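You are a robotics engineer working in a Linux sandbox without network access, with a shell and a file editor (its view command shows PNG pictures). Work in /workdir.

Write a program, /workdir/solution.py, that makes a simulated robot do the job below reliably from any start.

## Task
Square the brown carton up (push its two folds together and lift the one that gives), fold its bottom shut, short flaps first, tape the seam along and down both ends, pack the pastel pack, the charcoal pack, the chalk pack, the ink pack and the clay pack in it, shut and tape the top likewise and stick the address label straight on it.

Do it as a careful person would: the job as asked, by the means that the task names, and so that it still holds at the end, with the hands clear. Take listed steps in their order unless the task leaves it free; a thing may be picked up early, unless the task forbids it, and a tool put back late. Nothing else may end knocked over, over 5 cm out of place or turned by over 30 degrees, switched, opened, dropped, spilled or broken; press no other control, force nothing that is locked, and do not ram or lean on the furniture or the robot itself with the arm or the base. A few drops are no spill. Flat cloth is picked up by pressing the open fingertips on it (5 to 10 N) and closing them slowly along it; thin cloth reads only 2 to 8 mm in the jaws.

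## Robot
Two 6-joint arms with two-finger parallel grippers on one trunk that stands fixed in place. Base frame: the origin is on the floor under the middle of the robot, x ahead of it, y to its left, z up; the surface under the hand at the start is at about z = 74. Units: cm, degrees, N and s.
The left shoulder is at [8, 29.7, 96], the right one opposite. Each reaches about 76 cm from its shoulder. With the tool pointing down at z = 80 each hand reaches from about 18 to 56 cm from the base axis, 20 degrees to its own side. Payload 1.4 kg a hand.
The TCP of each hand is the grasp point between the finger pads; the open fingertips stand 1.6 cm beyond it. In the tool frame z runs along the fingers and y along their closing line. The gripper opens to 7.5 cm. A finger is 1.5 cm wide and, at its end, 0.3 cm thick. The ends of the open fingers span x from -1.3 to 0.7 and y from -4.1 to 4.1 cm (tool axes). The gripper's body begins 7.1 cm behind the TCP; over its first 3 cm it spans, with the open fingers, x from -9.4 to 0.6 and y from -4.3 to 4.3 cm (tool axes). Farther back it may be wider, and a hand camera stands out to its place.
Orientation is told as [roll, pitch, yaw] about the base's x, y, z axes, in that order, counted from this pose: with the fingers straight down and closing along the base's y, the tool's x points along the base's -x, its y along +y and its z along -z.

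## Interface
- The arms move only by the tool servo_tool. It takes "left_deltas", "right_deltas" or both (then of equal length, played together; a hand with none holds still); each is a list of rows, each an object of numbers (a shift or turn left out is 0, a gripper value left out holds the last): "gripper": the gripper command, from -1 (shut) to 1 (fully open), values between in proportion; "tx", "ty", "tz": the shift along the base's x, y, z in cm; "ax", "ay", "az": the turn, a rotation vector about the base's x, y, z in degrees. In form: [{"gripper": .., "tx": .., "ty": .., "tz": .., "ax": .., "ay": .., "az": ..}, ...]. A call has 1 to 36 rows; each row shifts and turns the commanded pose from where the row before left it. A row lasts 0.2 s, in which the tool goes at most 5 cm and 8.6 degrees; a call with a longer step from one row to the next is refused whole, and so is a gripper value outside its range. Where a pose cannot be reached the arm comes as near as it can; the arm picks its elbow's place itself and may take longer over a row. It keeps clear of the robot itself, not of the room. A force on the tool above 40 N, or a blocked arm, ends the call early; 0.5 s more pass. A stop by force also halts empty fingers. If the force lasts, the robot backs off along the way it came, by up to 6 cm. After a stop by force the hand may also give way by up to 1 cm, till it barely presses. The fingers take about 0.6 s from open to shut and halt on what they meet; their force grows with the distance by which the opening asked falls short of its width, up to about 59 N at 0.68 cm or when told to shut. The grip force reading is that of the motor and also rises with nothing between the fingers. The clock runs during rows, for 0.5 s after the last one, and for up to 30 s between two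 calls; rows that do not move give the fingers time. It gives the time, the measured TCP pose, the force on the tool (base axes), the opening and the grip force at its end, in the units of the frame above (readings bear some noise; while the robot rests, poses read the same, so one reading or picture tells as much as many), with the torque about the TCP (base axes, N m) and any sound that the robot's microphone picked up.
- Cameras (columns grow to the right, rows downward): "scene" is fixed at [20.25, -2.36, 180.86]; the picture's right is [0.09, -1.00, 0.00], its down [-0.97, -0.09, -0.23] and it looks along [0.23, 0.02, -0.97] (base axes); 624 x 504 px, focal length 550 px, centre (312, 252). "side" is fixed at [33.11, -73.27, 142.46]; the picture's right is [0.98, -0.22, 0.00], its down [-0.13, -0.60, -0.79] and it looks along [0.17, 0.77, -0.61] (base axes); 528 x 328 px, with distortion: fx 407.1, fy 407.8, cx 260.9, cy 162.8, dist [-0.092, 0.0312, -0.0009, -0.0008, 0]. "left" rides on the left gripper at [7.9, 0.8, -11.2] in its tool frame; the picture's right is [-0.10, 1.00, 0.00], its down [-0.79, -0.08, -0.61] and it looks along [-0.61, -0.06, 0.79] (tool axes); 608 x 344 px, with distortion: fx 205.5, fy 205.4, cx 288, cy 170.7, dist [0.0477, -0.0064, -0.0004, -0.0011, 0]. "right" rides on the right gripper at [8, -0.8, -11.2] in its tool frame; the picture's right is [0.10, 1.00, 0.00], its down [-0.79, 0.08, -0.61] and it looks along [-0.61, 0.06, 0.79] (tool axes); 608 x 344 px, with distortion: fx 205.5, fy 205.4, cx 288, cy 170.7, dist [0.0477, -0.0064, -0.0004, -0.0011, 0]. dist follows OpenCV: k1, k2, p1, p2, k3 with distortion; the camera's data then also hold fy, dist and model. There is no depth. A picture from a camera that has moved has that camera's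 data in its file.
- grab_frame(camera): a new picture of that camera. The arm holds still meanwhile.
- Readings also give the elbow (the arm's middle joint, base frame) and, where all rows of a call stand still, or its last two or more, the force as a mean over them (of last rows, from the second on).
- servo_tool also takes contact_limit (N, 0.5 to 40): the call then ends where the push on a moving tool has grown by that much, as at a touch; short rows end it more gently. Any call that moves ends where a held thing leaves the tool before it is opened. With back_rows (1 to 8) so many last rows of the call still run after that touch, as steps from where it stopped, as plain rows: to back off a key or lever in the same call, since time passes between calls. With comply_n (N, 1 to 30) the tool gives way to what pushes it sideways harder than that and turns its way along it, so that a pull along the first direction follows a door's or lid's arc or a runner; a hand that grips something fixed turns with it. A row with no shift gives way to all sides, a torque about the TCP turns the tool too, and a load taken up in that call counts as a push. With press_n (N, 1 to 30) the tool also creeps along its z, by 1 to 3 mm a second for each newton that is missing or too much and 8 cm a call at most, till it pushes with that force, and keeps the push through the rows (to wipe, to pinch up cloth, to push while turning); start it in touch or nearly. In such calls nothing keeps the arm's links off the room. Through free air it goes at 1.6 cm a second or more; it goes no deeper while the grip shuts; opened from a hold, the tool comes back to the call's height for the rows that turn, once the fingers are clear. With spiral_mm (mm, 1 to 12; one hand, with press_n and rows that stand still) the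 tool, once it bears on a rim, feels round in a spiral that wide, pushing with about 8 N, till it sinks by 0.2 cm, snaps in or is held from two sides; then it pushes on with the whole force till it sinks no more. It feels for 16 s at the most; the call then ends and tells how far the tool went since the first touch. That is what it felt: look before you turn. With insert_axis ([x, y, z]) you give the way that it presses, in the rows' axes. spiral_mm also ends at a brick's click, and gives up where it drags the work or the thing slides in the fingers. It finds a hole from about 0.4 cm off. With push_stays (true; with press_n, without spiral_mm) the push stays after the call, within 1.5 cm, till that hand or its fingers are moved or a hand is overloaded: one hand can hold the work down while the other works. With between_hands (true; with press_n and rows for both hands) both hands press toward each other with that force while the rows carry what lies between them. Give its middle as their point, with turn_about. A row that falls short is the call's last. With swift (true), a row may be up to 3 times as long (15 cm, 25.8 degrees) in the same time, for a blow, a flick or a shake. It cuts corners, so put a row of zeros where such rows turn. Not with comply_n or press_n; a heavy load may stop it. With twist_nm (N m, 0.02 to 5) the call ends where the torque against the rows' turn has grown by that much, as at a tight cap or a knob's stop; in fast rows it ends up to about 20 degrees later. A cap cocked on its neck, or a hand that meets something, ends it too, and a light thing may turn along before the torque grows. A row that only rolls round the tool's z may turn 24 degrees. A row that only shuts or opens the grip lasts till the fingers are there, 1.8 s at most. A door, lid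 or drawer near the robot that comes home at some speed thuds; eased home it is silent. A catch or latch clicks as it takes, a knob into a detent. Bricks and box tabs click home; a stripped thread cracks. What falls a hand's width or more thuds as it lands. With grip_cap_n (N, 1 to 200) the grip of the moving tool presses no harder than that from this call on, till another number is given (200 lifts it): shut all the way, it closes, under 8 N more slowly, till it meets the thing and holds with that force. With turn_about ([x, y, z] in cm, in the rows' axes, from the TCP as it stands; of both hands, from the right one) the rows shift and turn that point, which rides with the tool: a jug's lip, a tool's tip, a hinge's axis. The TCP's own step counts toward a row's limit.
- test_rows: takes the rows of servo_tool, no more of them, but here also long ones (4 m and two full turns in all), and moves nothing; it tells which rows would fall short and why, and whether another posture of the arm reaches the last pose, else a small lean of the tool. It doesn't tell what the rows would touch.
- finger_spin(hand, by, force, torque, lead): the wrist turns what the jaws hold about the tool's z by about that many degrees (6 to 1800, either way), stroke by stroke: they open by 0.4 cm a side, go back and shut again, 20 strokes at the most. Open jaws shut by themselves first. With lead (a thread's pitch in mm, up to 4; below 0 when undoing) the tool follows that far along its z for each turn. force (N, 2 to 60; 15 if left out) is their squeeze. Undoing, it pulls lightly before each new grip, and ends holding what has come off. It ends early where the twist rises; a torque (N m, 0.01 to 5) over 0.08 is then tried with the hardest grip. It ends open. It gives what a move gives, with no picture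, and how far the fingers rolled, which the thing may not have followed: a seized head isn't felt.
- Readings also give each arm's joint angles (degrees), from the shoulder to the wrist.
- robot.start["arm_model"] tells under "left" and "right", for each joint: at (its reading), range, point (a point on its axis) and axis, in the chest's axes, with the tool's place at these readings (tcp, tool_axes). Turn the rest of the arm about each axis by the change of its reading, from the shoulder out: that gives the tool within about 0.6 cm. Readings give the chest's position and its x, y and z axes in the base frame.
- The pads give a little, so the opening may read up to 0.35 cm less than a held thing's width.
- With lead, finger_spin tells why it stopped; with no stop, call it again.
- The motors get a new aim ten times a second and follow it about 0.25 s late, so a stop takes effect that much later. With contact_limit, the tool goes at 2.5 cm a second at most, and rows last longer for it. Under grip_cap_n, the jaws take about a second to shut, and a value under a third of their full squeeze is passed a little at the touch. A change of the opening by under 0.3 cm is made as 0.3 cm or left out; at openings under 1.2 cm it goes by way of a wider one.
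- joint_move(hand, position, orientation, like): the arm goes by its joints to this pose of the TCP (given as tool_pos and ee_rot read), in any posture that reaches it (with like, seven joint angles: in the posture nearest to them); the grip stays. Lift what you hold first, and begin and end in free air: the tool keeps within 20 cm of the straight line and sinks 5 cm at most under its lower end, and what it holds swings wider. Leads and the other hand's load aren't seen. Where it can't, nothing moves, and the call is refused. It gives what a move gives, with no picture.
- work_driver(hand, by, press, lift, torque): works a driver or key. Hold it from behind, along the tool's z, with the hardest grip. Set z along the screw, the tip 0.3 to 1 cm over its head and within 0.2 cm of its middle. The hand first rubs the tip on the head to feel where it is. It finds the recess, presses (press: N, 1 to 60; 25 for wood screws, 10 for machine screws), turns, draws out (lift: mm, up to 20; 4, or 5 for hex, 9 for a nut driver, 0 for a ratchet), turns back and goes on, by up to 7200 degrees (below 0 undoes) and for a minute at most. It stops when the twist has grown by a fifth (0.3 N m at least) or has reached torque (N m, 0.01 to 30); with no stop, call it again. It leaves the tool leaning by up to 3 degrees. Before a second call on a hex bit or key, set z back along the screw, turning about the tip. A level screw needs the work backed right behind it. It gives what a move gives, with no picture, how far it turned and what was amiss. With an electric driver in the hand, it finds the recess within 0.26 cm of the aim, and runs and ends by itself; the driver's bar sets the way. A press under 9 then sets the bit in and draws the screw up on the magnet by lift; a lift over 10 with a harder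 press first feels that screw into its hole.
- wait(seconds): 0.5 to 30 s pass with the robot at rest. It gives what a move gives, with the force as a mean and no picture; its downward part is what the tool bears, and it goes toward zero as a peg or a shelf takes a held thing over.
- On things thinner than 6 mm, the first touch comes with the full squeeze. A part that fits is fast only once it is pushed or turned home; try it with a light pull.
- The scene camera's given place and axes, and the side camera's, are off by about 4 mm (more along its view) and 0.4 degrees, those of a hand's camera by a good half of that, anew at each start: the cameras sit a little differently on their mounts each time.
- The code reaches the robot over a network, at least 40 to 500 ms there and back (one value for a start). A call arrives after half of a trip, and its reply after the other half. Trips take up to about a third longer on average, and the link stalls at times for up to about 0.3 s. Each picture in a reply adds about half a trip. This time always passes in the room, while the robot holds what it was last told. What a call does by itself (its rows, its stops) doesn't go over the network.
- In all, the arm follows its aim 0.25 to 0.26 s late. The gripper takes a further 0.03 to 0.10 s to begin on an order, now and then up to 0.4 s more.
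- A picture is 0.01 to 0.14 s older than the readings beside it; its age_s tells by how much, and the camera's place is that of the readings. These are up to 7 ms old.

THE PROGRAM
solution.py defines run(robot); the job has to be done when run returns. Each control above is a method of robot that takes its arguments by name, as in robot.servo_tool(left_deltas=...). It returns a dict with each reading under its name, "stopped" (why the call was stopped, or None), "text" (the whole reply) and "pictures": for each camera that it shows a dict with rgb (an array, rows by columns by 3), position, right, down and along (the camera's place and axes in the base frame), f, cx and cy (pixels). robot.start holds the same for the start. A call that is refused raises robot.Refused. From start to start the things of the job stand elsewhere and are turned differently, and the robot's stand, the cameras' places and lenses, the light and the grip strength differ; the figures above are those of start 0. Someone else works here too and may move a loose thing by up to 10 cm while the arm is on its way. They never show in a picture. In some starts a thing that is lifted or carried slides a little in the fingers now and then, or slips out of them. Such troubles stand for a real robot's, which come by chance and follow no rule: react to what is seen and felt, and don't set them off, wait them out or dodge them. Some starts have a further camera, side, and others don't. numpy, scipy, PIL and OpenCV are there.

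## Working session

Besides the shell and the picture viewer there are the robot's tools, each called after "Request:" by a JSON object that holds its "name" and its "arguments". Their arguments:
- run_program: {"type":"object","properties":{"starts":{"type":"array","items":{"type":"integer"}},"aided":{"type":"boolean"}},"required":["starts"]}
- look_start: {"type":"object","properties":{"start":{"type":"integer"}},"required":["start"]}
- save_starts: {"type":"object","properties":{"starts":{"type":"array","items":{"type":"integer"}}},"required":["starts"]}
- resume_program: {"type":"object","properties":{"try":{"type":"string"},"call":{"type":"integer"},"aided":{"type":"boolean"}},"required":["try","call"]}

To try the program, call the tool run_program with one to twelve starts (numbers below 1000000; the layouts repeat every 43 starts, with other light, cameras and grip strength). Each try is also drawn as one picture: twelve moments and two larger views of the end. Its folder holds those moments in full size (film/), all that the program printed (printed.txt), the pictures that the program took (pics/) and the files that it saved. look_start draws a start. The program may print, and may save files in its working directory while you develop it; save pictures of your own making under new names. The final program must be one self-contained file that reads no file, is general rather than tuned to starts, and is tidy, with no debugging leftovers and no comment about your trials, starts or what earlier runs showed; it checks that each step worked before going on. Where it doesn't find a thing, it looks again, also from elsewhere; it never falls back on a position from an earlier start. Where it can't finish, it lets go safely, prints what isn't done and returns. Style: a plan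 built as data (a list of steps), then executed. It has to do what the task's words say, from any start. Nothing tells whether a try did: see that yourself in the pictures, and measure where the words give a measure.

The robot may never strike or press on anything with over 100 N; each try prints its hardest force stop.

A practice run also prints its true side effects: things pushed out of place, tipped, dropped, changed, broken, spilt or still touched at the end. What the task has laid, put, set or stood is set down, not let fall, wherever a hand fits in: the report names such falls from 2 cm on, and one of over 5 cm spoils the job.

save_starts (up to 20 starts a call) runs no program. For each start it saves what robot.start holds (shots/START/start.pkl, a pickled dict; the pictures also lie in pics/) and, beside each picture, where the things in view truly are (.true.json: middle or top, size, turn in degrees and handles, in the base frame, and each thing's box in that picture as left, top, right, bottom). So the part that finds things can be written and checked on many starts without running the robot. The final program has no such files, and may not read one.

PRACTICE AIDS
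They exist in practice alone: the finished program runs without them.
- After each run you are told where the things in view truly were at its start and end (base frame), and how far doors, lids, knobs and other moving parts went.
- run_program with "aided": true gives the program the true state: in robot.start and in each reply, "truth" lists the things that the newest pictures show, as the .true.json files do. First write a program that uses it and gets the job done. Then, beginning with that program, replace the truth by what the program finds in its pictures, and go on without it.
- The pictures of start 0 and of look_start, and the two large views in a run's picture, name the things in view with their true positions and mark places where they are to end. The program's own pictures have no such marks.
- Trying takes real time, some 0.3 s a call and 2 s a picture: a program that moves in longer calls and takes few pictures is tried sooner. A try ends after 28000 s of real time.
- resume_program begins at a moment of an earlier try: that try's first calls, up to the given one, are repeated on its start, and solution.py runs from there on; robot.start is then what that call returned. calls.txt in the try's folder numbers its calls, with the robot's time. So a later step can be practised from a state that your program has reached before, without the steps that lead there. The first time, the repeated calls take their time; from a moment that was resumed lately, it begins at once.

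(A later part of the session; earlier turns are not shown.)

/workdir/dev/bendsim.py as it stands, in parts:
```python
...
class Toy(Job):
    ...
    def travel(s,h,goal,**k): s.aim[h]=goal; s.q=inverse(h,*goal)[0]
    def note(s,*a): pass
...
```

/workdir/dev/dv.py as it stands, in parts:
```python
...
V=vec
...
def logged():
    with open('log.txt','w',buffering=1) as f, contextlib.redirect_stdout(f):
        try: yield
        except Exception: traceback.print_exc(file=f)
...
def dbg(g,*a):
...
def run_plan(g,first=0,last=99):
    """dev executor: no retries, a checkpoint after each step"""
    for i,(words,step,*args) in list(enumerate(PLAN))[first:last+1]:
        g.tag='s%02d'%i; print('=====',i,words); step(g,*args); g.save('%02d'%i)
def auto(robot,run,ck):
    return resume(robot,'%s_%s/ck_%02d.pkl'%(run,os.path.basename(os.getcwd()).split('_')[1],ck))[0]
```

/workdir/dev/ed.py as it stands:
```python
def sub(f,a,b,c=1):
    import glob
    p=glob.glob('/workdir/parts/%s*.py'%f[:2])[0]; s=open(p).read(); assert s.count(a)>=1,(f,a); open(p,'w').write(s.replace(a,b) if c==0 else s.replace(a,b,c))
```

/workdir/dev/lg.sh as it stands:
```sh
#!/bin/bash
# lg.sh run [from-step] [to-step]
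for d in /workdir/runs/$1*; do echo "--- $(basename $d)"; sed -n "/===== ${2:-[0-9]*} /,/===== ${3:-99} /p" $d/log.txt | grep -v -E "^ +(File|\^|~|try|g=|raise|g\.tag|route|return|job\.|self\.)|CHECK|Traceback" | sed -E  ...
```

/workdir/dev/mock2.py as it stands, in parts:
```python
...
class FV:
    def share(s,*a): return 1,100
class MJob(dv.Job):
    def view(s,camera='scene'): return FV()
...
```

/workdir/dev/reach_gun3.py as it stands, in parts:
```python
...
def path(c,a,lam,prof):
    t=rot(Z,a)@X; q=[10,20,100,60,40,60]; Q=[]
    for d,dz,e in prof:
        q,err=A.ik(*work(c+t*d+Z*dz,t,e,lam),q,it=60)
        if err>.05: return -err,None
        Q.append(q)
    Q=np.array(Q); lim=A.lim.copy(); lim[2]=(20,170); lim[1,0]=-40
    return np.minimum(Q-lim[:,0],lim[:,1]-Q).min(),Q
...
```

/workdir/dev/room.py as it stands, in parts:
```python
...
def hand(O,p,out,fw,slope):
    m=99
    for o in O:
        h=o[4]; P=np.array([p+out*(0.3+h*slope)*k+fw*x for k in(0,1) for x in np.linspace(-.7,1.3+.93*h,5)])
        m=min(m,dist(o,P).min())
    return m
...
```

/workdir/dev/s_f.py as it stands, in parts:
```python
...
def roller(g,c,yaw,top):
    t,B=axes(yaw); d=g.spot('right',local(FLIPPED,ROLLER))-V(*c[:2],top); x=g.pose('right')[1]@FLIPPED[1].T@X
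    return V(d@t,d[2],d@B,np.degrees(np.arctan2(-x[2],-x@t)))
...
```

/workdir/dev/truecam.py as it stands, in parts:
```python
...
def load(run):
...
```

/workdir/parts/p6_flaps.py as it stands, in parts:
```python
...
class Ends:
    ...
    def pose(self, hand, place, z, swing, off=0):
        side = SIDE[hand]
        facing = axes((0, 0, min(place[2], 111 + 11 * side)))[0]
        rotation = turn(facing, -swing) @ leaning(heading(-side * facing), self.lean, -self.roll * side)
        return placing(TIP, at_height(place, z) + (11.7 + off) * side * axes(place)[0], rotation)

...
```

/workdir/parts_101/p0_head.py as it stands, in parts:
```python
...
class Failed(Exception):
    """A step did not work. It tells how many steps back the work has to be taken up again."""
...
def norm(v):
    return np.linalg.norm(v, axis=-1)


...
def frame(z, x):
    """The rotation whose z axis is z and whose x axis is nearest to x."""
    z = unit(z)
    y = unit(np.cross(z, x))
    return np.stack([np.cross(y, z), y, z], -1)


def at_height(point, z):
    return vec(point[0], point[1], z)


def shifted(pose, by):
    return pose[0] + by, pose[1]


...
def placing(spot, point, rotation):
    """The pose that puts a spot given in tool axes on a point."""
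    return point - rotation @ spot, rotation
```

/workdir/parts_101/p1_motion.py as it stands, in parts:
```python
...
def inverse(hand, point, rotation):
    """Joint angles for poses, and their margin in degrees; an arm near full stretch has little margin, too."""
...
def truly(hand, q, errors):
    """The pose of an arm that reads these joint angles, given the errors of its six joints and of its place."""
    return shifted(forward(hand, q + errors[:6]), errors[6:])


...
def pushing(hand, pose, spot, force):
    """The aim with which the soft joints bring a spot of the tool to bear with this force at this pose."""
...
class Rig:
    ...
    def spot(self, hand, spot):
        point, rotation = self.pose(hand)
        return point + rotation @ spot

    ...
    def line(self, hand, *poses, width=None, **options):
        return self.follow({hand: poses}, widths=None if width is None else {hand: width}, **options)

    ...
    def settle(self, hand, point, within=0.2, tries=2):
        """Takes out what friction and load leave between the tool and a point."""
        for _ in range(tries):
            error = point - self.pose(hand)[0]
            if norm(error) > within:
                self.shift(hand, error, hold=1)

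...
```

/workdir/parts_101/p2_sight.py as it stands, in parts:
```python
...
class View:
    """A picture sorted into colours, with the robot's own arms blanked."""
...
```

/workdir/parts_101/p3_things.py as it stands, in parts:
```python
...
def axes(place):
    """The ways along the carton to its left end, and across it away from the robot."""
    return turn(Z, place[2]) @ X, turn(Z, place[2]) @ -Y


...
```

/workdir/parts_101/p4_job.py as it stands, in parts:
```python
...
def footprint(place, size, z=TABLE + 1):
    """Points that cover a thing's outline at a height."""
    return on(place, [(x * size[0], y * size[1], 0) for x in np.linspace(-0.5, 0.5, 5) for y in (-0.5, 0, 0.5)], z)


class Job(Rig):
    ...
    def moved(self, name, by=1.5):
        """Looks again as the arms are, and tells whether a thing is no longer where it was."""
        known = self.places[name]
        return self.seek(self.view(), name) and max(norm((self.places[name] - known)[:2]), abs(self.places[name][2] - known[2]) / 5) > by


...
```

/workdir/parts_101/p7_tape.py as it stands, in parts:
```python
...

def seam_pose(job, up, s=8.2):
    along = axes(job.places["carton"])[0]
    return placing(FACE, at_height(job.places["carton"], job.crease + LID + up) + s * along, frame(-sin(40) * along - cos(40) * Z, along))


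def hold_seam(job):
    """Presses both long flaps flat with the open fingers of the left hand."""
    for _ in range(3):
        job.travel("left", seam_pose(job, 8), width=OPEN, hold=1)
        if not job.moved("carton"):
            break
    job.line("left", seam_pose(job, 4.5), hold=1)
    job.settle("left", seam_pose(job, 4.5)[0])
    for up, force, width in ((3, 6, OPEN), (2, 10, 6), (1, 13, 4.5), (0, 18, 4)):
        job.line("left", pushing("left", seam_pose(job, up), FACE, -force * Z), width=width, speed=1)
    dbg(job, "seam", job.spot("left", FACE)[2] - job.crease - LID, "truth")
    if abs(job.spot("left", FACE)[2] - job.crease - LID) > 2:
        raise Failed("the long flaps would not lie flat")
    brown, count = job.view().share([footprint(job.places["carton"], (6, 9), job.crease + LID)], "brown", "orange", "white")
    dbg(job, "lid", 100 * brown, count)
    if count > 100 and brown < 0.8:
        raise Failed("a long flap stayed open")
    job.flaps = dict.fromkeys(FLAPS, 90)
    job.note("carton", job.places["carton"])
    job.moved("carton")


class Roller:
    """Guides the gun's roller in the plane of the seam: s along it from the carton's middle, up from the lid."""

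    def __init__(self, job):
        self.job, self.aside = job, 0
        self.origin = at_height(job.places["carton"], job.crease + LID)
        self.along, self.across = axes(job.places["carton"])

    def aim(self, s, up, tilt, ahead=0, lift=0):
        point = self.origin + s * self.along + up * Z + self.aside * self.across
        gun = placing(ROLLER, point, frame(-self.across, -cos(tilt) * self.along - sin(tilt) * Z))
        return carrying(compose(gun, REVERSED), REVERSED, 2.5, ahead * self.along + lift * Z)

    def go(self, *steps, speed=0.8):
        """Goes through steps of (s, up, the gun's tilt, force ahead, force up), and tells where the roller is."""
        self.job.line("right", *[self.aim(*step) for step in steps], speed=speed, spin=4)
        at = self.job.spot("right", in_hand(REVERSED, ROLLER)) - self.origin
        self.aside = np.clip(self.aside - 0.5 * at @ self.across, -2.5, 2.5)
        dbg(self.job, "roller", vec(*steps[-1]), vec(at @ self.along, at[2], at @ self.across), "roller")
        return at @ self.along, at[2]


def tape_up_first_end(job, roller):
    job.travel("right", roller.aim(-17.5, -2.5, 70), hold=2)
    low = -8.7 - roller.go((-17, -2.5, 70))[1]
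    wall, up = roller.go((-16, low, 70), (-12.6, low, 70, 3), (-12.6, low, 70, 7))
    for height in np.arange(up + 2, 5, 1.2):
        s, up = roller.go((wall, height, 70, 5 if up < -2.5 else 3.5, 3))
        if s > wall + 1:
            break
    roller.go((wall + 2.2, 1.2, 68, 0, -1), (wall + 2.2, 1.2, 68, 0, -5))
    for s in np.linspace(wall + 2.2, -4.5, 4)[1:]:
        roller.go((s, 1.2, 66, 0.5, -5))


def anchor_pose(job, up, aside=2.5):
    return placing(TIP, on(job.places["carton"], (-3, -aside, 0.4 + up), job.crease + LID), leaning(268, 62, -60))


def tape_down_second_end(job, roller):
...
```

```bash
cd /workdir/dev; python3 - <<'E'
from ed import sub
sub('p6','"far": (70, 8.3, 0, 5.1, 0.14), "near": (72, 8.3, 0, 5.3, 0.06)','"far": (70, 8.3, 0, 5.5, 0.15), "near": (72, 8.3, 0, 5.4, 0.06)')
sub('p6','self.aim(90, 12)','self.aim(90, 13)')
E
export OMP_NUM_THREADS=1; python3 bendsim.py far 100 | cut -c1-200 | tail -6 ; for n in 0 5 10 39; do LAST=11 python3 mock2.py $n $n 2>&1 | tail -1 | cut -c1-200; done
cat > ../solution.py <<'E'
import sys; sys.path.insert(0,'/workdir/dev')
from dv import *
def run(robot):
    with logged():
        g=auto(robot,'090',8); run_plan(g,9,99)
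E
python3 - <<'E'
from ed import sub
sub('p7','''    roller.go((edge + 2.5, -5, 57))
    job.line("left", anchor_pose(job, 0), anchor_pose(job, 3, 6), speed=2)
    job.travel("left", ASIDE)
    roller.go((edge + 3, 4, 50), (edge - 3, 8, 45), speed=2)
''','''    roller.go((edge + 2.5, -5, 57))
    dbg(job, "cut", "truth")
    job.line("left", anchor_pose(job, 0), anchor_pose(job, 3, 6), speed=2)
    dbg(job, "anchor off", "truth")
    job.travel("left", ASIDE)
    dbg(job, "aside", "truth")
    roller.go((edge + 3, 4, 50), (edge - 3, 8, 45), speed=2)
    dbg(job, "gun off", "truth")
''')
E
W=200 ./lg.sh 100_start39 12 | tail -22
```

```text
{'dx': 0.36, 'dz': 0.73, 'flex': 0.05, 'mu': 0.32, 'fr': 1.17, 'M': 45.65, 'soft': 0.17} [False, 83.0, 4.5, 7.9, True, 1.1, 44]
{'dx': 0.11, 'dz': -0.85, 'flex': 0.05, 'mu': 0.3, 'fr': 0.99, 'M': 35.56, 'soft': 0.09} [False, 90.0, 5.6, 6.3, False, 0.0, 40]
{'dx': 0.21, 'dz': -0.86, 'flex': 0.05, 'mu': 0.44, 'fr': 0.96, 'M': 41.76, 'soft': 0.05} [False, 90.0, 5.7, 6.3, False, 0.0, 41]
{'dx': -1.26, 'dz': -0.71, 'flex': 0.05, 'mu': 0.34, 'fr': 0.63, 'M': 31.82, 'soft': 0.18} [False, 43.7, 6.3, 7.1, True, 0.3, 19]
{'dx': 0.92, 'dz': -0.61, 'flex': 0.05, 'mu': 0.3, 'fr': 0.98, 'M': 41.05, 'soft': 0.02} [True, 54.9, 3.8, 5.7, False, 0.3, 43]
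94 of 100 rmin [4.5 5.3] rmax [5.9 7.1] drift [0.2 0.7] rows [41. 46.]
0 f28 W[40  0] t258
5 f18 W[40  0] t276
10 f33 W[42  0] t260
39 f23 W[40  0] t261
[295 t445] roller [13.4 1.2 38. 0. -5. ] [14.8 -2.5 -0.2] | true [14.5 -3.1 1. 41. ] F [-0.2 -2.8 -4.2]
[297 t446] roller [13.5 0.5 38. ] [13.9 -1.5 -0.1] | true [13.3 -1.7 1.2 38.2] F [-0.2 -2.1 -5.1]
[299 t448] roller [12.8 -0.9 38. -4. ] [12.7 -1. 0.1] | true [12.7 -1.5 1.1 36.7] F [-3.2 2. -2.3]
 SOUND [300] heard: rip
[301 t449] roller [12.8 -0.9 38. -9. ] [12.4 -0.9 0.2] | true [12.7 -1.5 1.1 36.7] F [-6.6 5.2 -1.7]
 SOUND [302] heard: rip
[303 t451] roller [12.8 -2.3 38. -10. ] [12.2 -1.5 0.3] | true [12.7 -2.2 1.2 37.1] F [-8.5 3.9 -2.5]
[305 t452] roller [12.8 -4. 38. -10. ] [12.2 -3.2 0.2] | true [12.6 -4. 0.8 37.3] F [-6.9 4. -1.6]
 SOUND [306] heard: rip
[307 t454] roller [12.8 -5.6 38. -10. ] [12.2 -4.8 0.2] | true [12.4 -5.4 1. 36.8] F [-7.2 4.8 -1.3]
 SOUND [308] heard: snap
[309 t456] roller [12.8 -5.5 55. -7. ] [11.7 -5.9 -0. ] | true [12.2 -6.6 0.7 51.3] F [-8.1 3.4 -4. ]
[311 t458] roller [14.4 -5. 57. ] [14. -7. -0.9] | true [13.9 -7.7 -0.2 55.8] F [-0.7 -2.2 -5.3]
[315 t466] roller [8.9 8. 45. ] [9.8 5. 0.3] | true [9.7 4.5 1.1 45.3] F [0.4 -0.1 -6.5]
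[321 t481] seek carton [44.8 7. 157.2 87.8] 
===== 13 turn the carton back
[322 t481] seek carton [44.8 7. 157.9 88.2] 
 if os.getcwd().endswith('39'): g=auto(robot,'099',11); run_plan(g,12,99)
 ends.carry(np.linspace(ends.take(z, 10), goal, 6)[1:], z, 10, speed=1.2, hold=2)
 way = self.route(hand, goal, None if width is None else max(width, self.width(hand)), ignore)
 w=Rig.route(s,h,goal,width,ignore); q=np.array([np.interp(np.linspace(0,3,31),range(4),j) for j in w.T]).T; c=s.clearance(h,q,width,ignore)
dv.Failed: the right arm cannot reach [58. 0. 90.]
```

```bash
cd /workdir/dev; python3 - <<'E'
from ed import sub
sub('p6','bent = abs(job.spot(self.hand, FACE)[2] - job.crease - LID) < 1.5','bent = -2.5 < job.spot(self.hand, FACE)[2] - job.crease - LID < 1.5')
E
```

```text
(no output)
```

Request:
{"name": "resume_program", "arguments": {"try": "090_start10", "call": 153, "aided": true}}

```text
start 10: the program ran to its end; ended at 453 s after 106 calls; force stops 1, the hardest at 53 N; side effects: parcel gun is still touched; parcel back bottom is still touched; parcel front bottom is still touched; parcel gun does not stay where it was left; picture: runs/102_start10/film.png
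truly, at the start (base frame, cm): pastel pack middle [45.5, 27.9, 75.2], turned -41.0 degrees; brown carton inside top [46.0, 10.5, 81.8], turned -90.0 degrees; charcoal pack middle [39.3, 36.5, 75.1], turned 92.0 degrees; chalk pack middle [70.9, 8.3, 75.4], turned -44.0 degrees; ink pack middle [67.8, 23.8, 76.0], turned 157.0 degrees; clay pack middle [72.0, 36.3, 75.2], turned 91.0 degrees; address label middle [74.5, -16.0, 81.5], turned -90.0 degrees; brown carton back bottom flap middle [41.6, -4.5, 75.1], turned to 0.0 degrees (shut 90.0, open 0.0); brown carton right bottom flap middle [42.0, -8.0, 74.4], turned to -0.0 degrees (shut 90.0, open 0.0); brown carton back wall middle [50.5, -4.5, 75.1], turned to 178.0 degrees (shut 90.0, open 0.0); brown carton right wall middle [50.5, -8.0, 74.4], turned to 2.0 degrees (shut 90.0, open 0.0); brown carton front bottom flap middle [41.6, 10.5, 74.2], turned to 0.0 degrees (shut 90.0, open 0.0); brown carton left bottom flap middle [42.0, 14.0, 74.8], turned to 0.0 degrees (shut 90.0, open 0.0); red tape gun middle [52.4, -24.6, 76.9], turned 2.0 degrees; brown carton right top flap middle [59.0, -8.0, 74.4], turned to -0.0 degrees (shut 90.0, open 0.0); brown carton back top flap middle [59.4, -4.5, 75.1], turned to 0.0 degrees (shut 90.0, open 0.0)
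truly, at the end (base frame, cm): brown carton middle [45.0, 6.7, 87.5], turned 149.0 degrees; pastel pack middle [45.5, 28.0, 75.2], turned -41.0 degrees; brown carton inside top [40.7, 0.2, 91.8], turned 149.0 degrees; charcoal pack middle [39.3, 36.5, 75.1], turned 92.0 degrees; chalk pack middle [70.9, 8.3, 75.4], turned -44.0 degrees; ink pack middle [67.8, 23.8, 76.0], turned 157.0 degrees; clay pack middle [72.0, 36.3, 75.2], turned 91.0 degrees; address label middle [74.5, -16.0, 81.5], turned -90.0 degrees; brown carton right bottom flap middle [34.1, 4.0, 90.9], turned to 96.9 degrees (shut 90.0, open 0.0); brown carton right wall middle [31.2, 5.9, 86.3], turned to 87.9 degrees (shut 90.0, open 0.0); red tape gun middle [48.5, -5.2, 105.3], turned -54.0 degrees; brown carton back bottom flap middle [38.2, -2.9, 92.6], turned to 84.4 degrees (shut 90.0, open 0.0); brown carton front bottom flap middle [42.7, 4.0, 94.3], turned to 60.6 degrees (shut 90.0, open 0.0); brown carton right top flap middle [32.0, 5.7, 77.9], turned to 0.9 degrees (shut 90.0, open 0.0); brown carton left bottom flap middle [46.8, -3.3, 92.5], turned to 91.5 degrees (shut 90.0, open 0.0); brown carton back wall middle [36.7, -6.3, 87.1], turned to 92.1 degrees (shut 90.0, open 0.0)
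truly, parts that move: brown carton back bottom flap turns from 90 (shut) to 0 (open) degrees: 0 at the start, 0 to 90.5 on the way, 84.4 at the end; brown carton right bottom flap turns from 90 (shut) to 0 (open) degrees: -0 at the start, -0 to 97 on the way, 96.9 at the end; brown carton back wall turns from 90 (shut) to 0 (open) degrees: 178 at the start, 87.6 to 178 on the way, 92.1 at the end; brown carton right wall turns from 90 (shut) to 0 (open) degrees: 2 at the start, 2 to 92.4 on the way, 87.9 at the end; brown carton front bottom flap turns from 90 (shut) to 0 (open) degrees: 0 at the start, -1.1 to 90.4 on the way, 60.6 at the end; brown carton left bottom flap turns from 90 (shut) to 0 (open) degrees: 0 at the start, 0 to 92.3 on the way, 91.5 at the end; brown carton right top flap turns from 90 (shut) to 0 (open) degrees: -0 at the start, -0 to 0.9 on the way, 0.9 at the end; brown carton back top flap turns from 90 (shut) to 0 (open) degrees: 0 at the start, -1.4 to 1 on the way, -1.2 at the end
```

```bash
cd /workdir; W=170 dev/lg.sh 102_start10 9 | head -70
```

```text
--- 102_start10
===== 9 fold the bottom's far long flap
[157 t301] far 23 23 5.2 0.5 8.3 0.0 -0.8 | c [38.7 -0.6 86.7] yaw 106 shear 91 bb4 fb20 lb91 rb97
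[159 t302] far 33 44 5.3 0.3 8.3 0.3 -0.8 | c [38.6 -0.7 86.7] yaw 107 shear 91 bb4 fb42 lb91 rb97
[161 t304] far 54 64 5.6 0.3 7.0 0.4 -0.9 | c [38.6 -0.7 86.7] yaw 107 shear 91 bb5 fb60 lb91 rb97
[163 t305] far 74 80 5.9 0.1 5.8 0.4 -0.8 | c [38.8 -0.6 86.8] yaw 106 shear 90 bb3 fb77 lb91 rb97
[167 t314] bent [94.9 6.4 0.3] | c [38.9 -0.5 86.8] yaw 106 shear 89 fb90 lb91 rb97
===== 10 fold the bottom's near long flap
[170 t320] seek carton [38.9 -0.3 105.1 89.5] err [-0.1 0.2 0.1] shear 89 fb53 lb91 rb97
[172 t324] seek carton [38.8 -0.3 106.3 88.5] err [-0.3 0.2 1.3] shear 89 fb53 lb91 rb97
[181 t339] near 23 26 5.6 0.6 8.3 0.0 0.3 | c [39. -1. 86.6] yaw 110 shear 87 bb20 fb53 lb91 rb97
[183 t341] near 36 36 5.6 0.5 8.0 0.1 0.2 | c [38.9 -1.1 86.6] yaw 110 shear 87 bb31 fb53 lb91 rb97
[185 t342] near 46 47 5.7 0.5 8.0 0.1 0.2 | c [38.9 -1.1 86.6] yaw 110 shear 87 bb43 fb53 lb91 rb97
[187 t344] near 57 59 5.7 0.4 7.8 0.1 0.1 | c [38.9 -1.1 86.6] yaw 110 shear 87 bb56 fb53 lb91 rb97
[189 t345] near 69 70 5.5 0.3 7.6 -0.0 0.1 | c [38.9 -1.1 86.6] yaw 110 shear 87 bb68 fb53 lb91 rb97
[191 t347] near 77 76 5.0 0.3 7.5 -0.1 0.1 | c [38.9 -1.1 86.6] yaw 110 shear 87 bb74 fb53 lb91 rb97
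[195 t356] bent [92.7 5.4 0.2] | c [39.2 -1. 86.6] yaw 110 shear 87 bb90 fb53 lb91 rb97
===== 11 turn the bottom to the gun
[197 t359] seek carton [39. -0.7 108.3 87.1] err [-0.2 0.3 -1.7] shear 87 bb53 fb53 lb91 rb97
[200 t367] seek carton [39. -0.7 108.2 87.1] err [-0.2 0.3 -1.8] shear 87 bb53 fb53 lb91 rb97
[207 t378] seek carton [41.6 0.4 152.5 88.1] err [-0.3 0.2 -0.5] shear 87 bb52 fb53 lb91 rb96
===== 12 tape the bottom
[208 t378] seek gun None 
[211 t388] seek gun [36.2 -41.7 47.3] err [-0.1 0.3 0.3]
[213 t392] seek gun [36.5 -41.9 48.2] err [0.2 0.1 1.2]
[219 t400] gun taken 2.2 | c [41.9 0.2 86.6] yaw 153 shear 87 bb52 rb96
[221 t402] lifted | handle [0. 0.4 -0.2] centre-handle [9.4 1.7 0.2]
[222 t402] seek carton [41.6 0.4 152.2 87.8] err [-0.3 0.2 -0.8] shear 87 bb52 rb96
[224 t407] seek carton [41.6 0.4 152.3 88.1] err [-0.3 0.2 -0.7] shear 87 bb52 fb53 lb91 rb96
[231 t416] seam -1.2 | c [42. -0.3 86.6] yaw 150 shear 87 bb90 fb53 lb92 rb96
[232 t416] lid 89.0 2242 
[233 t416] seek carton [41.9 -0.3 149.2 88.1] err [-0.1 0.1 -0.8] shear 87 bb90 fb53 lb92 rb96
[236 t426] roller [-17. -2.5 70. ] [-16. -5.7 -1. ] | true [-14.9 -5.8 -1.6 73.8] F [0.9 0.4 -4.8]
[238 t430] roller [-12.6 -3. 70. 7. ] [-12.1 -4.5 -0.6] | true [-11.8 -4.7 -1.6 73.1] F [8.8 -4.3 -0.2]
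[240 t433] roller [-12.1 -2.5 70. 5. 3. ] [-12.2 -4.1 -0.4] | true [-11.5 -4.3 -1.6 72.8] F [4.9 -5.3 -4.9]
 SOUND [241] heard: rip
[242 t434] roller [-12.1 -1.3 70. 5. 3. ] [-12.1 -1.9 1.4] | true [-11.4 -2.3 0.6 70.7] F [3.6 -2.8 -5.9]
[244 t436] roller [-12.1 -0.1 70. 3.5 3. ] [-12.2 -0.9 0.9] | true [-11.4 -1.2 0.2 70. ] F [2.1 -1.2 -6. ]
[246 t437] roller [-12.1 1.1 70. 3.5 3. ] [-12.1 0.3 0.5] | true [-11.2 0.1 -0.3 70. ] F [1.9 -1.9 -6.3]
[248 t439] roller [-12.1 2.3 70. 3.5 3. ] [-11.7 1.9 0.7] | true [-10.8 1.6 0. 70.5] F [1.5 -1. -5.4]
[250 t440] roller [-12.1 3.5 70. 3.5 3. ] [-11.5 2.9 0.4] | true [-10.7 2.6 -0.3 70.5] F [1.3 0. -6.1]
[252 t442] roller [-12.1 4.7 70. 3.5 3. ] [-11.4 4. -0.1] | true [-10.4 3.8 -0.9 71. ] F [1.3 -1.3 -7.3]
[254 t446] roller [-9.9 1.2 68. 0. -5. ] [-12. -0.9 -3.5] | true [-11.3 -1. -4.3 66.6] F [4.7 -0.9 -2.1]
[256 t448] roller [-8.1 1.2 66. 0.5 -5. ] [-11.7 -0.8 -3.5] | true [-11.3 -0.8 -4.4 62.4] F [6.7 -3. -1.8]
[258 t450] roller [-6.3 1.2 66. 0.5 -5. ] [-11.6 -1.2 -3. ] | true [-11.3 -1.2 -3.9 59.5] F [3.6 -7.5 -4.6]
 !! [259] stopped in row 3 (left hand): the force on the tool passed its limit at 53 N (the readings are from after the 
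[259] l t452.4 p[30.5 6.7 91.8] e[2.9 -3.4 5.2] r[-11. -8. 1.] m49 F[-2.3 2.4 5.3] w3.98
[259] r t452.4 p[46.8 -2.1 108.2] e[4. -4.4 -0.5] r[-9. -7. -6.] m31 F[1.8 -1.7 -2.7] w2.18
 tape_up_first_end(job, roller)
 roller.go((s, 1.2, 66, 0.5, -5))
dv.Failed: the move was stopped: stopped in row 3 (left hand): the force on the tool passed its limit at 53 N (the readings are from after the stop); the commanded pose i
```

```bash
cd /workdir; ls runs/102_start10/*.png | tail -5; grep -h "\] seam" runs/0[89]*/log.txt runs/10*/log.txt | cut -c1-120; python3 - <<'E'
import pickle,glob,sys
sys.path.insert(0,'/workdir/dev')
from dv import *
for run in ('102_start10','100_start39'):
  for f in sorted(glob.glob('/workdir/runs/%s/p*_s12_scene.pkl'%run))[-4:]:
    d=pickle.load(open(f,'rb')); r=d['r']; R=Rotation.from_euler('xyz',r['left_ee_rot'],degrees=True).as_matrix()@DOWN
    p,R=truly('left',inverse('left',V(*r['left_tool_pos']),R)[0],d['errors']['left']); c=d['places']['carton']; A,B=axes(c); s=p+R@FACE-V(*c[:2],91.85)
    print(f[-22:],d['n'],V(s@A,s@B,s[2]),r['left_width'],r['left_force'],c)
E
```

```text
runs/102_start10/p008_s12_right.png
runs/102_start10/p009_s12_scene.png
runs/102_start10/p010_s12_scene.png
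runs/102_start10/p011_s12_scene.png
runs/102_start10/p012_s12_scene.png
[253 t402] seam -0.7 | c [40.3 -0.1 86.6] yaw 146 shear 87 bb90 fb90 lb92 rb96
[207 t339] seam -0.8 | c [40.7  1.4 86.6] yaw 142 shear 87 bb24 fb90 lb97 rb92
[288 t423] seam -0.7 | c [40.  -1.1 86.6] yaw 156 shear 87 bb90 lb98 rb93
[215 t399] seam -6.3 | c [42.7  1.2 86.6] yaw 153 shear 87 bb14 fb20 rb96
[235 t383] seam -0.4 | c [41.8  1.2 86.6] yaw 153 shear 87 bb90 fb90 lb98 rb93
[235 t382] seam -0.4 | c [41.8  1.1 86.6] yaw 153 shear 87 bb90 fb90 lb98 rb93
[231 t416] seam -1.2 | c [42.  -0.3 86.6] yaw 150 shear 87 bb90 fb53 lb92 rb96
t10/p009_s12_scene.pkl 222 [32.55 -4.24  5.32] 0.0 [-0.3, 1.0, -0.7] [ 41.62   0.44 152.52  88.07]
t10/p010_s12_scene.pkl 224 [8.34 0.2  8.49] 7.5 [0.1, -0.2, 1.6] [ 41.64   0.38 152.19  87.83]
t10/p011_s12_scene.pkl 232 [10.42  0.49 -1.24] 3.95 [-2.3, 3.9, 19.8] [ 41.6    0.4  152.27  88.12]
t10/p012_s12_scene.pkl 233 [10.42  0.49 -1.24] 3.95 [-2.3, 3.9, 19.8] [ 41.6    0.4  152.27  88.12]
t39/p005_s12_scene.pkl 227 [8.36 0.   8.66] 7.5 [-0.1, -0.8, 1.2] [ 41.59   1.13 152.32  88.31]
t39/p006_s12_scene.pkl 236 [ 9.21 -0.32 -0.37] 4.07 [-1.7, 0.4, 20.7] [ 41.5    1.19 150.72  87.17]
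t39/p007_s12_scene.pkl 237 [ 9.21 -0.32 -0.37] 4.07 [-1.7, 0.4, 20.7] [ 41.5    1.19 150.72  87.17]
t39/p008_s12_scene.pkl 321 [23.11 18.01  3.86] 0.0 [-1.1, -0.3, 0.7] [ 41.7    1.13 151.09  88.41]
```

```bash
cd /workdir; python3 - <<'E'
import pickle,sys,glob
sys.path.insert(0,'/workdir/dev')
from dv import *
out=[]
for f in ('102_start10/p011_s12_scene','100_start39/p006_s12_scene'):
    d=pickle.load(open('/workdir/runs/'+f+'.pkl','rb')); v=View(d['P']) if False else None
    P=d['P']; c=V(*d['places']['carton'][:2],91.8)-V(*P['position']); u=P['cx']+P['f']*(c@V(*P['right']))/(c@V(*P['along'])); w=P['cy']+P['f']*(c@V(*P['down']))/(c@V(*P['along']))
    im=cv2.imread('/workdir/runs/'+f+'.png'); out.append(cv2.resize(cv2.getRectSubPix(im,(220,220),(float(u),float(w))),None,fx=2.2,fy=2.2,interpolation=cv2.INTER_CUBIC))
cv2.imwrite('v/m.png',np.hstack(out))
E
```

```text
(no output)
```

View /workdir/v/m.png

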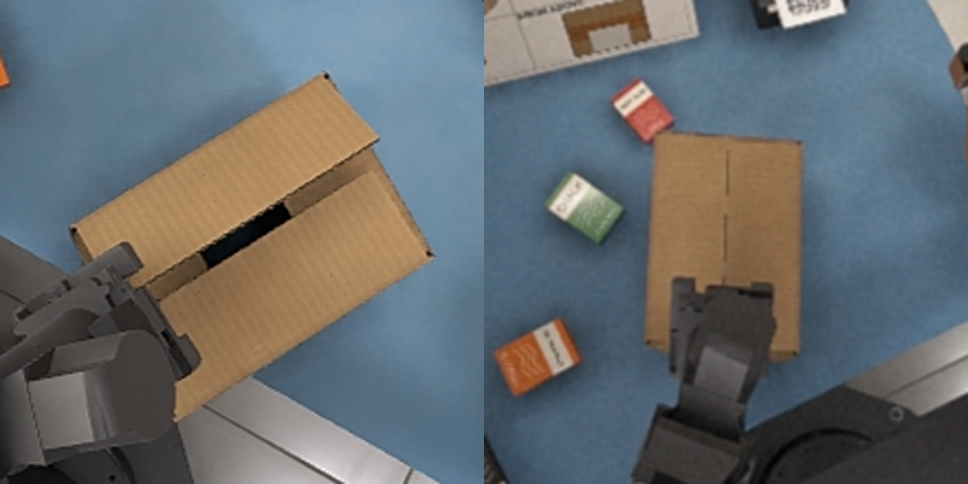

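```bash
cd /workdir; grep -h "\] lid" runs/*/log.txt; sed -n 1,148p parts/p2_sight.py
```

```text
[236 t382] lid 100.0 1092 
[232 t416] lid 89.0 2242 

# ---------------------------------------------------------------- pictures

# Hues as (log red/green, log blue/green), counted from the blue mat's.
HUES = {
    "mat": [(0, 0), (0.08, -0.03), (-0.06, 0.04)],
    "grey": [(0.24, -0.17), (0.32, -0.25)],
    "brown": [(0.48, -0.48), (0.56, -0.58)],
    "orange": [(0.7, -0.72), (0.82, -0.95), (0.92, -1.3)],
    "yellow": [(0.42, -0.9), (0.5, -1.3)],
    "red": [(0.72, -0.3), (1.0, -0.34), (1.35, -0.5)],
    "green": [(0.05, -0.42), (-0.15, -0.56), (-0.35, -0.72)],
    "blue": [(0.1, 0.17), (0, 0.3), (-0.12, 0.45)],
}
COLOURS = list(HUES) + ["dark", "white", "hidden"]
HIDDEN = COLOURS.index("hidden")
MAT_TONE = vec(-0.25, 0.16, 4.7)
CORNERS = np.array([(x, y, z) for x in (-1, 1) for y in (-1, 1) for z in (-1, 1)])


def colour_map(rgb):
    """For each pixel, its place in COLOURS."""
    log = np.log(cv2.GaussianBlur(rgb.astype(np.float32), (0, 0), 0.6) + 4)
    tone = np.stack([log[..., 0] - log[..., 1], log[..., 2] - log[..., 1], log.mean(-1)], -1)
    mat = (norm(tone[..., :2] - MAT_TONE[:2]) < 0.2) & (tone[..., 2] > 3.8)
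    tone -= np.median(tone[mat], 0) if mat.sum() > 3000 else MAT_TONE
    colours = np.argmin([np.min([np.hypot(tone[..., 0] - a, tone[..., 1] - b) for a, b in hues], 0) for hues in HUES.values()], 0)
    mat = (norm(tone[..., :2]) < 0.1).astype(np.float32)
    light = tone[..., 2] - cv2.blur(mat * tone[..., 2], (51, 51)) / (cv2.blur(mat, (51, 51)) + 0.02)
    grey = colours == COLOURS.index("grey")
    colours[grey & (light < -0.3)] = COLOURS.index("dark")
    colours[grey & (light > 0.3)] = COLOURS.index("white")
    return colours.astype(np.uint8)


def corners(solid):
    centre, rotation, half = solid
    return centre + (CORNERS * half) @ rotation.T


def hand_parts(pose, width):
    """The fingers and the gripper's body as convex sets of points."""
    finger = np.array([(x, y, z) for z, wide, thick in ((1.8, 1.2, 0.5), (-4.5, 7, 2.4), (-7.1, 9, 2.4))
                       for x in (0.9, -wide) for y in (width / 2 - 0.15, width / 2 + thick)])
    body = corners(block((-4.4, 0, -8.6), (5.2, 5.5, 1.7)))
    return [pose[0] + part @ pose[1].T for part in (finger, finger * (1, -1, 1), body)]


class View:
    """A picture sorted into colours, with the robot's own arms blanked."""

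    def __init__(self, picture, rig=None, correction=UNMOVED):
        rotation = Rotation.from_matrix(np.array([picture[name] for name in ("right", "down", "along")]).T).as_matrix()
        self.origin, self.axes = compose(correction, (vec(*picture["position"]), rotation))
        self.focal = vec(picture["f"], picture.get("fy", picture["f"]))
        self.centre = vec(picture["cx"], picture["cy"])
        self.rgb = picture["rgb"]
        if "dist" in picture:
            matrix = np.array([(self.focal[0], 0, self.centre[0]), (0, self.focal[1], self.centre[1]), (0, 0, 1)])
            self.rgb = cv2.undistort(self.rgb, matrix, vec(*picture["dist"]))
        self.colours = colour_map(self.rgb)
        hidden = (self.rgb.max(-1) == 0).astype(np.uint8) if "dist" in picture else np.zeros_like(self.colours)
        for hand in SIDE if rig else ():
            pose = rig.pose(hand)
            hidden |= self.outline(hand_parts(pose, rig.width(hand)))
            if norm(pose[0] - self.origin) > 15:
                centres, radii = arm_balls(hand, inverse(hand, *pose)[0], hand_balls(0)[-4:])
                for pixel, depth, radius in zip(self.project(centres), self.depth(centres), radii + 1):
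                    if depth > radius:
                        cv2.circle(hidden, tuple(pixel.astype(int).tolist()), int(self.focal[0] * radius / depth), 1, -1)
        self.colours[hidden > 0] = HIDDEN

    def depth(self, points):
        return (points - self.origin) @ self.axes[:, 2]

    def project(self, points):
        local = (points - self.origin) @ self.axes
        return self.centre + self.focal * np.clip(local[..., :2] / np.maximum(local[..., 2:], 0.5), -20, 20)

    def on_level(self, pixels, z):
        """Where the sight lines of pixels meet a height."""
        rays = np.concatenate([(pixels - self.centre) / self.focal, np.ones_like(pixels[..., :1])], -1) @ self.axes.T
        return self.origin + rays * (z - self.origin[2]) / np.minimum(rays[..., 2:], -1e-3)

    def weights(self, other=0.0, **weights):
        return np.array([weights.get(name, 0 if name == "hidden" else other) for name in COLOURS], np.float32)[self.colours]

    def colour_at(self, points):
        pixels = self.project(points).round().astype(int)
        inside = ((pixels >= 0) & (pixels < self.colours.shape[::-1])).all(-1)
        pixels = pixels * inside[..., None]
        return np.array(COLOURS)[np.where(inside, self.colours[pixels[..., 1], pixels[..., 0]], HIDDEN)]

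    def outline(self, parts):
        """The pixels that convex sets of points cover."""
        mask = np.zeros_like(self.colours)
        for part in parts:
            if self.depth(part).max() > 1:
                cv2.fillConvexPoly(mask, cv2.convexHull((self.project(part) * 16).round().astype(np.int32)), 1, shift=4)
        return mask

    def blank(self, *solids):
        self.colours[self.outline([corners(solid) for solid in solids]) > 0] = HIDDEN

    def share(self, parts, *colours):
        """The part of an outline's visible pixels that has one of these colours, and their number."""
        seen = self.colours[(self.outline(parts) > 0) & (self.colours != HIDDEN)]
        return np.isin(seen, [COLOURS.index(name) for name in colours]).sum() / max(len(seen), 1), len(seen)

    def patches(self, z, least, *colours):
        """The points, at a height, of each patch of these colours that covers so many square cm; largest first."""
        mask = np.isin(self.colours, [COLOURS.index(name) for name in colours]).astype(np.uint8)
        mask = cv2.morphologyEx(cv2.morphologyEx(mask, cv2.MORPH_OPEN, np.ones((2, 2))), cv2.MORPH_CLOSE, np.ones((3, 3)))
        count, labels, stats, _ = cv2.connectedComponentsWithStats(mask)
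        found = []
        for label in 1 + np.flatnonzero(stats[1:, 4] > 12):
            points = self.on_level(np.argwhere(labels == label)[:, ::-1].astype(float), z)
            area = np.sum(self.depth(points) ** 3) / self.focal.prod() / (self.origin[2] - z)
            if area > least:
                found.append((area, points))
        return [points for _, points in sorted(found, key=lambda item: -item[0])]

    def spots(self, z, apart, *colours):
        """The thickest spots of these colours, at a height and so far apart."""
        mask = np.isin(self.colours, [COLOURS.index(name) for name in colours]).astype(np.uint8)
        thickness = cv2.distanceTransform(cv2.morphologyEx(mask, cv2.MORPH_CLOSE, np.ones((2, 2))), cv2.DIST_L2, 5)
        rows, columns = np.nonzero((thickness >= cv2.dilate(thickness, np.ones((7, 7)))) & (thickness > 1.5))
        points = self.on_level(np.stack([columns, rows], -1).astype(float), z)
        sizes, found = thickness[rows, columns] * self.depth(points) / self.focal[0], []
        for i in np.argsort(-sizes):
            if 0.45 < sizes[i] < 5 and all(norm(points[i, :2] - other) > apart for other in found):
                found.append(points[i, :2])
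        return found

    def fit(self, layers, starts, steps, doubt=lambda values: 0):
        """The values with which a shape best covers its colours.

        Each layer is a function from values to convex parts, with a weight for each pixel.
        """
        def cost(values):
            return doubt(values) - sum(cv2.sumElems(cv2.copyTo(weights, self.outline(shape(values))))[0] for shape, weights in layers)

        def refine(values, scale):
            simplex = values + scale * np.vstack([np.zeros(len(steps)), np.diag(steps)])
            return minimize(cost, values, method="Nelder-Mead", options=dict(initial_simplex=simplex, xatol=0.1 * scale, fatol=1e9)).x

        best = min((refine(values, 1) for values in sorted((vec(*start) for start in starts), key=cost)[:4]), key=cost)
        return refine(refine(best, 0.5), 0.25)
```

```bash
cd /workdir/dev; python3 - <<'E'
from ed import sub
s=open('/workdir/parts/p7_tape.py').read()
a=s.index('def seam_pose'); b=s.index('class Roller')
s=s[:a]+'''def seam_pose(job, up, s=7.8):
    along = axes(job.places["carton"])[0]
    return placing(FACE, at_height(job.places["carton"], job.crease + LID + up) + s * along, frame(-sin(40) * along - cos(40) * Z, along))


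def hold_seam(job):
    """Presses both long flaps flat with the open fingers of the left hand."""
    for _ in range(3):
        job.travel("left", seam_pose(job, 8), width=OPEN, hold=1)
        if not job.moved("carton"):
            break
    job.line("left", seam_pose(job, 4.5), hold=1)
    job.settle("left", seam_pose(job, 4.5)[0])
    correction = 0 * Z
    for up, force, width in ((3, 5, OPEN), (2, 9, OPEN), (1, 13, OPEN), (0.3, 17, OPEN), (0, 17, 6.2), (0, 17, 5)):
        job.line("left", pushing("left", shifted(seam_pose(job, up), correction), FACE, -force * Z), width=width, speed=1)
        error = job.pose("left")[0] - seam_pose(job, up)[0]
        correction -= 0.6 * error * (1, 1, 0)
        dbg(job, "seam", error @ np.array([*axes(job.places["carton"]), Z]).T, "truth")
        if norm(error[:2]) > 2.5 or error[2] < -2:
            raise Failed("the fingers slid off the long flaps")
    brown, count = job.view().share([footprint(job.places["carton"], (6, 9), job.crease + LID)], "brown")
    dbg(job, "lid", 100 * brown, count)
    if error[2] > 1.5 or min(job.flaps.values()) < 90 and count > 100 and brown < 0.94:
        raise Failed("a long flap stayed open")


'''+s[b:]
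open('/workdir/parts/p7_tape.py','w').write(s)
sub('p7','''    hold_seam(job)
    roller = Roller(job)
    tape_up_first_end(job, roller)
    tape_down_second_end(job, roller)
''','''    hold_seam(job)
    flaps, job.flaps = job.flaps, dict.fromkeys(FLAPS, 90)
    job.note("carton", job.places["carton"])
    job.moved("carton")
    roller = Roller(job)
    try:
        tape_up_first_end(job, roller)
    except Failed:
        job.flaps = flaps
        raise
    tape_down_second_end(job, roller)
''')
sub('p7','''    for s in np.linspace(wall + 2.2, -4.5, 4)[1:]:
        roller.go((s, 1.2, 66, 0.5, -5))
''','''    for s in np.linspace(wall + 2.2, -4.5, 4)[1:]:
        if roller.go((s, 1.2, 66, 0.5, -5))[0] < s - 3:
            raise Failed("the roller did not get over the first edge")
''')
E
cat > ../solution.py <<'E'
import sys; sys.path.insert(0,'/workdir/dev')
from dv import *
def run(robot):
    with logged():
        g=auto(robot,'102',11); run_plan(g,12,99)
E
grep CHECK ../runs/102_start10/log.txt; LAST=14 python3 mock2.py 10 10 2>&1 | tail -3 | cut -c1-200
```

```text
CHECKPOINT 09 call 168 t 318.0
CHECKPOINT 10 call 196 t 359.6
CHECKPOINT 11 call 207 t 378.9
10 f33 W[42  0] t389
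10 f33 W[42  0] t389
```

Request:
{"name": "resume_program", "arguments": {"try": "102_start10", "call": 207, "aided": true}}

```text
start 10: the program ran to its end; ended at 591 s after 144 calls; force stops 0; side effects: none; picture: runs/103_start10/film.png
truly, at the start (base frame, cm): pastel pack middle [45.5, 27.9, 75.2], turned -41.0 degrees; brown carton inside top [46.0, 10.5, 81.8], turned -90.0 degrees; charcoal pack middle [39.3, 36.5, 75.1], turned 92.0 degrees; chalk pack middle [70.9, 8.3, 75.4], turned -44.0 degrees; ink pack middle [67.8, 23.8, 76.0], turned 157.0 degrees; clay pack middle [72.0, 36.3, 75.2], turned 91.0 degrees; address label middle [74.5, -16.0, 81.5], turned -90.0 degrees; brown carton back bottom flap middle [41.6, -4.5, 75.1], turned to 0.0 degrees (shut 90.0, open 0.0); brown carton right bottom flap middle [42.0, -8.0, 74.4], turned to -0.0 degrees (shut 90.0, open 0.0); brown carton back wall middle [50.5, -4.5, 75.1], turned to 178.0 degrees (shut 90.0, open 0.0); brown carton right wall middle [50.5, -8.0, 74.4], turned to 2.0 degrees (shut 90.0, open 0.0); brown carton front bottom flap middle [41.6, 10.5, 74.2], turned to 0.0 degrees (shut 90.0, open 0.0); brown carton left bottom flap middle [42.0, 14.0, 74.8], turned to 0.0 degrees (shut 90.0, open 0.0); red tape gun middle [52.4, -24.6, 76.9], turned 2.0 degrees; brown carton right top flap middle [59.0, -8.0, 74.4], turned to -0.0 degrees (shut 90.0, open 0.0); brown carton back top flap middle [59.4, -4.5, 75.1], turned to 0.0 degrees (shut 90.0, open 0.0)
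truly, at the end (base frame, cm): brown carton middle [53.8, 0.3, 86.6], turned 92.0 degrees; pastel pack middle [45.5, 28.0, 75.2], turned -41.0 degrees; brown carton inside top [46.2, 0.0, 91.1], turned 92.0 degrees; charcoal pack middle [39.3, 36.5, 75.1], turned 92.0 degrees; chalk pack middle [70.9, 8.3, 75.4], turned -44.0 degrees; ink pack middle [67.8, 23.8, 76.0], turned 157.0 degrees; clay pack middle [72.0, 36.3, 75.2], turned 91.0 degrees; address label middle [74.5, -16.0, 81.5], turned -90.0 degrees; brown carton right wall middle [45.6, 11.5, 86.6], turned to 87.6 degrees (shut 90.0, open 0.0); brown carton left wall middle [46.6, -10.9, 86.6], turned to 87.6 degrees (shut 90.0, open 0.0); brown carton right bottom flap middle [45.7, 7.7, 90.9], turned to 96.4 degrees (shut 90.0, open 0.0); brown carton left bottom flap middle [46.6, -7.0, 91.2], turned to 91.5 degrees (shut 90.0, open 0.0); brown carton right top flap middle [45.7, 11.4, 78.2], turned to 0.9 degrees (shut 90.0, open 0.0); brown carton left top flap middle [46.6, -10.9, 78.2], turned to 0.2 degrees (shut 90.0, open 0.0); brown carton back bottom flap middle [42.3, 0.4, 91.7], turned to 90.3 degrees (shut 90.0, open 0.0); brown carton back wall middle [38.5, 0.3, 86.6], turned to 92.4 degrees (shut 90.0, open 0.0)
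truly, parts that move: brown carton back bottom flap turns from 90 (shut) to 0 (open) degrees: 0 at the start, 0 to 90.5 on the way, 90.3 at the end; brown carton right bottom flap turns from 90 (shut) to 0 (open) degrees: -0 at the start, -0 to 96.7 on the way, 96.4 at the end; brown carton back wall turns from 90 (shut) to 0 (open) degrees: 178 at the start, 87.6 to 178 on the way, 92.4 at the end; brown carton right wall turns from 90 (shut) to 0 (open) degrees: 2 at the start, 2 to 92.4 on the way, 87.6 at the end; brown carton front bottom flap turns from 90 (shut) to 0 (open) degrees: 0 at the start, -1.1 to 90.4 on the way, 90.3 at the end; brown carton left bottom flap turns from 90 (shut) to 0 (open) degrees: 0 at the start, 0 to 91.8 on the way, 91.5 at the end; brown carton right top flap turns from 90 (shut) to 0 (open) degrees: -0 at the start, -0 to 0.9 on the way, 0.9 at the end; brown carton back top flap turns from 90 (shut) to 0 (open) degrees: 0 at the start, -1.4 to 1 on the way, 0.2 at the end
```

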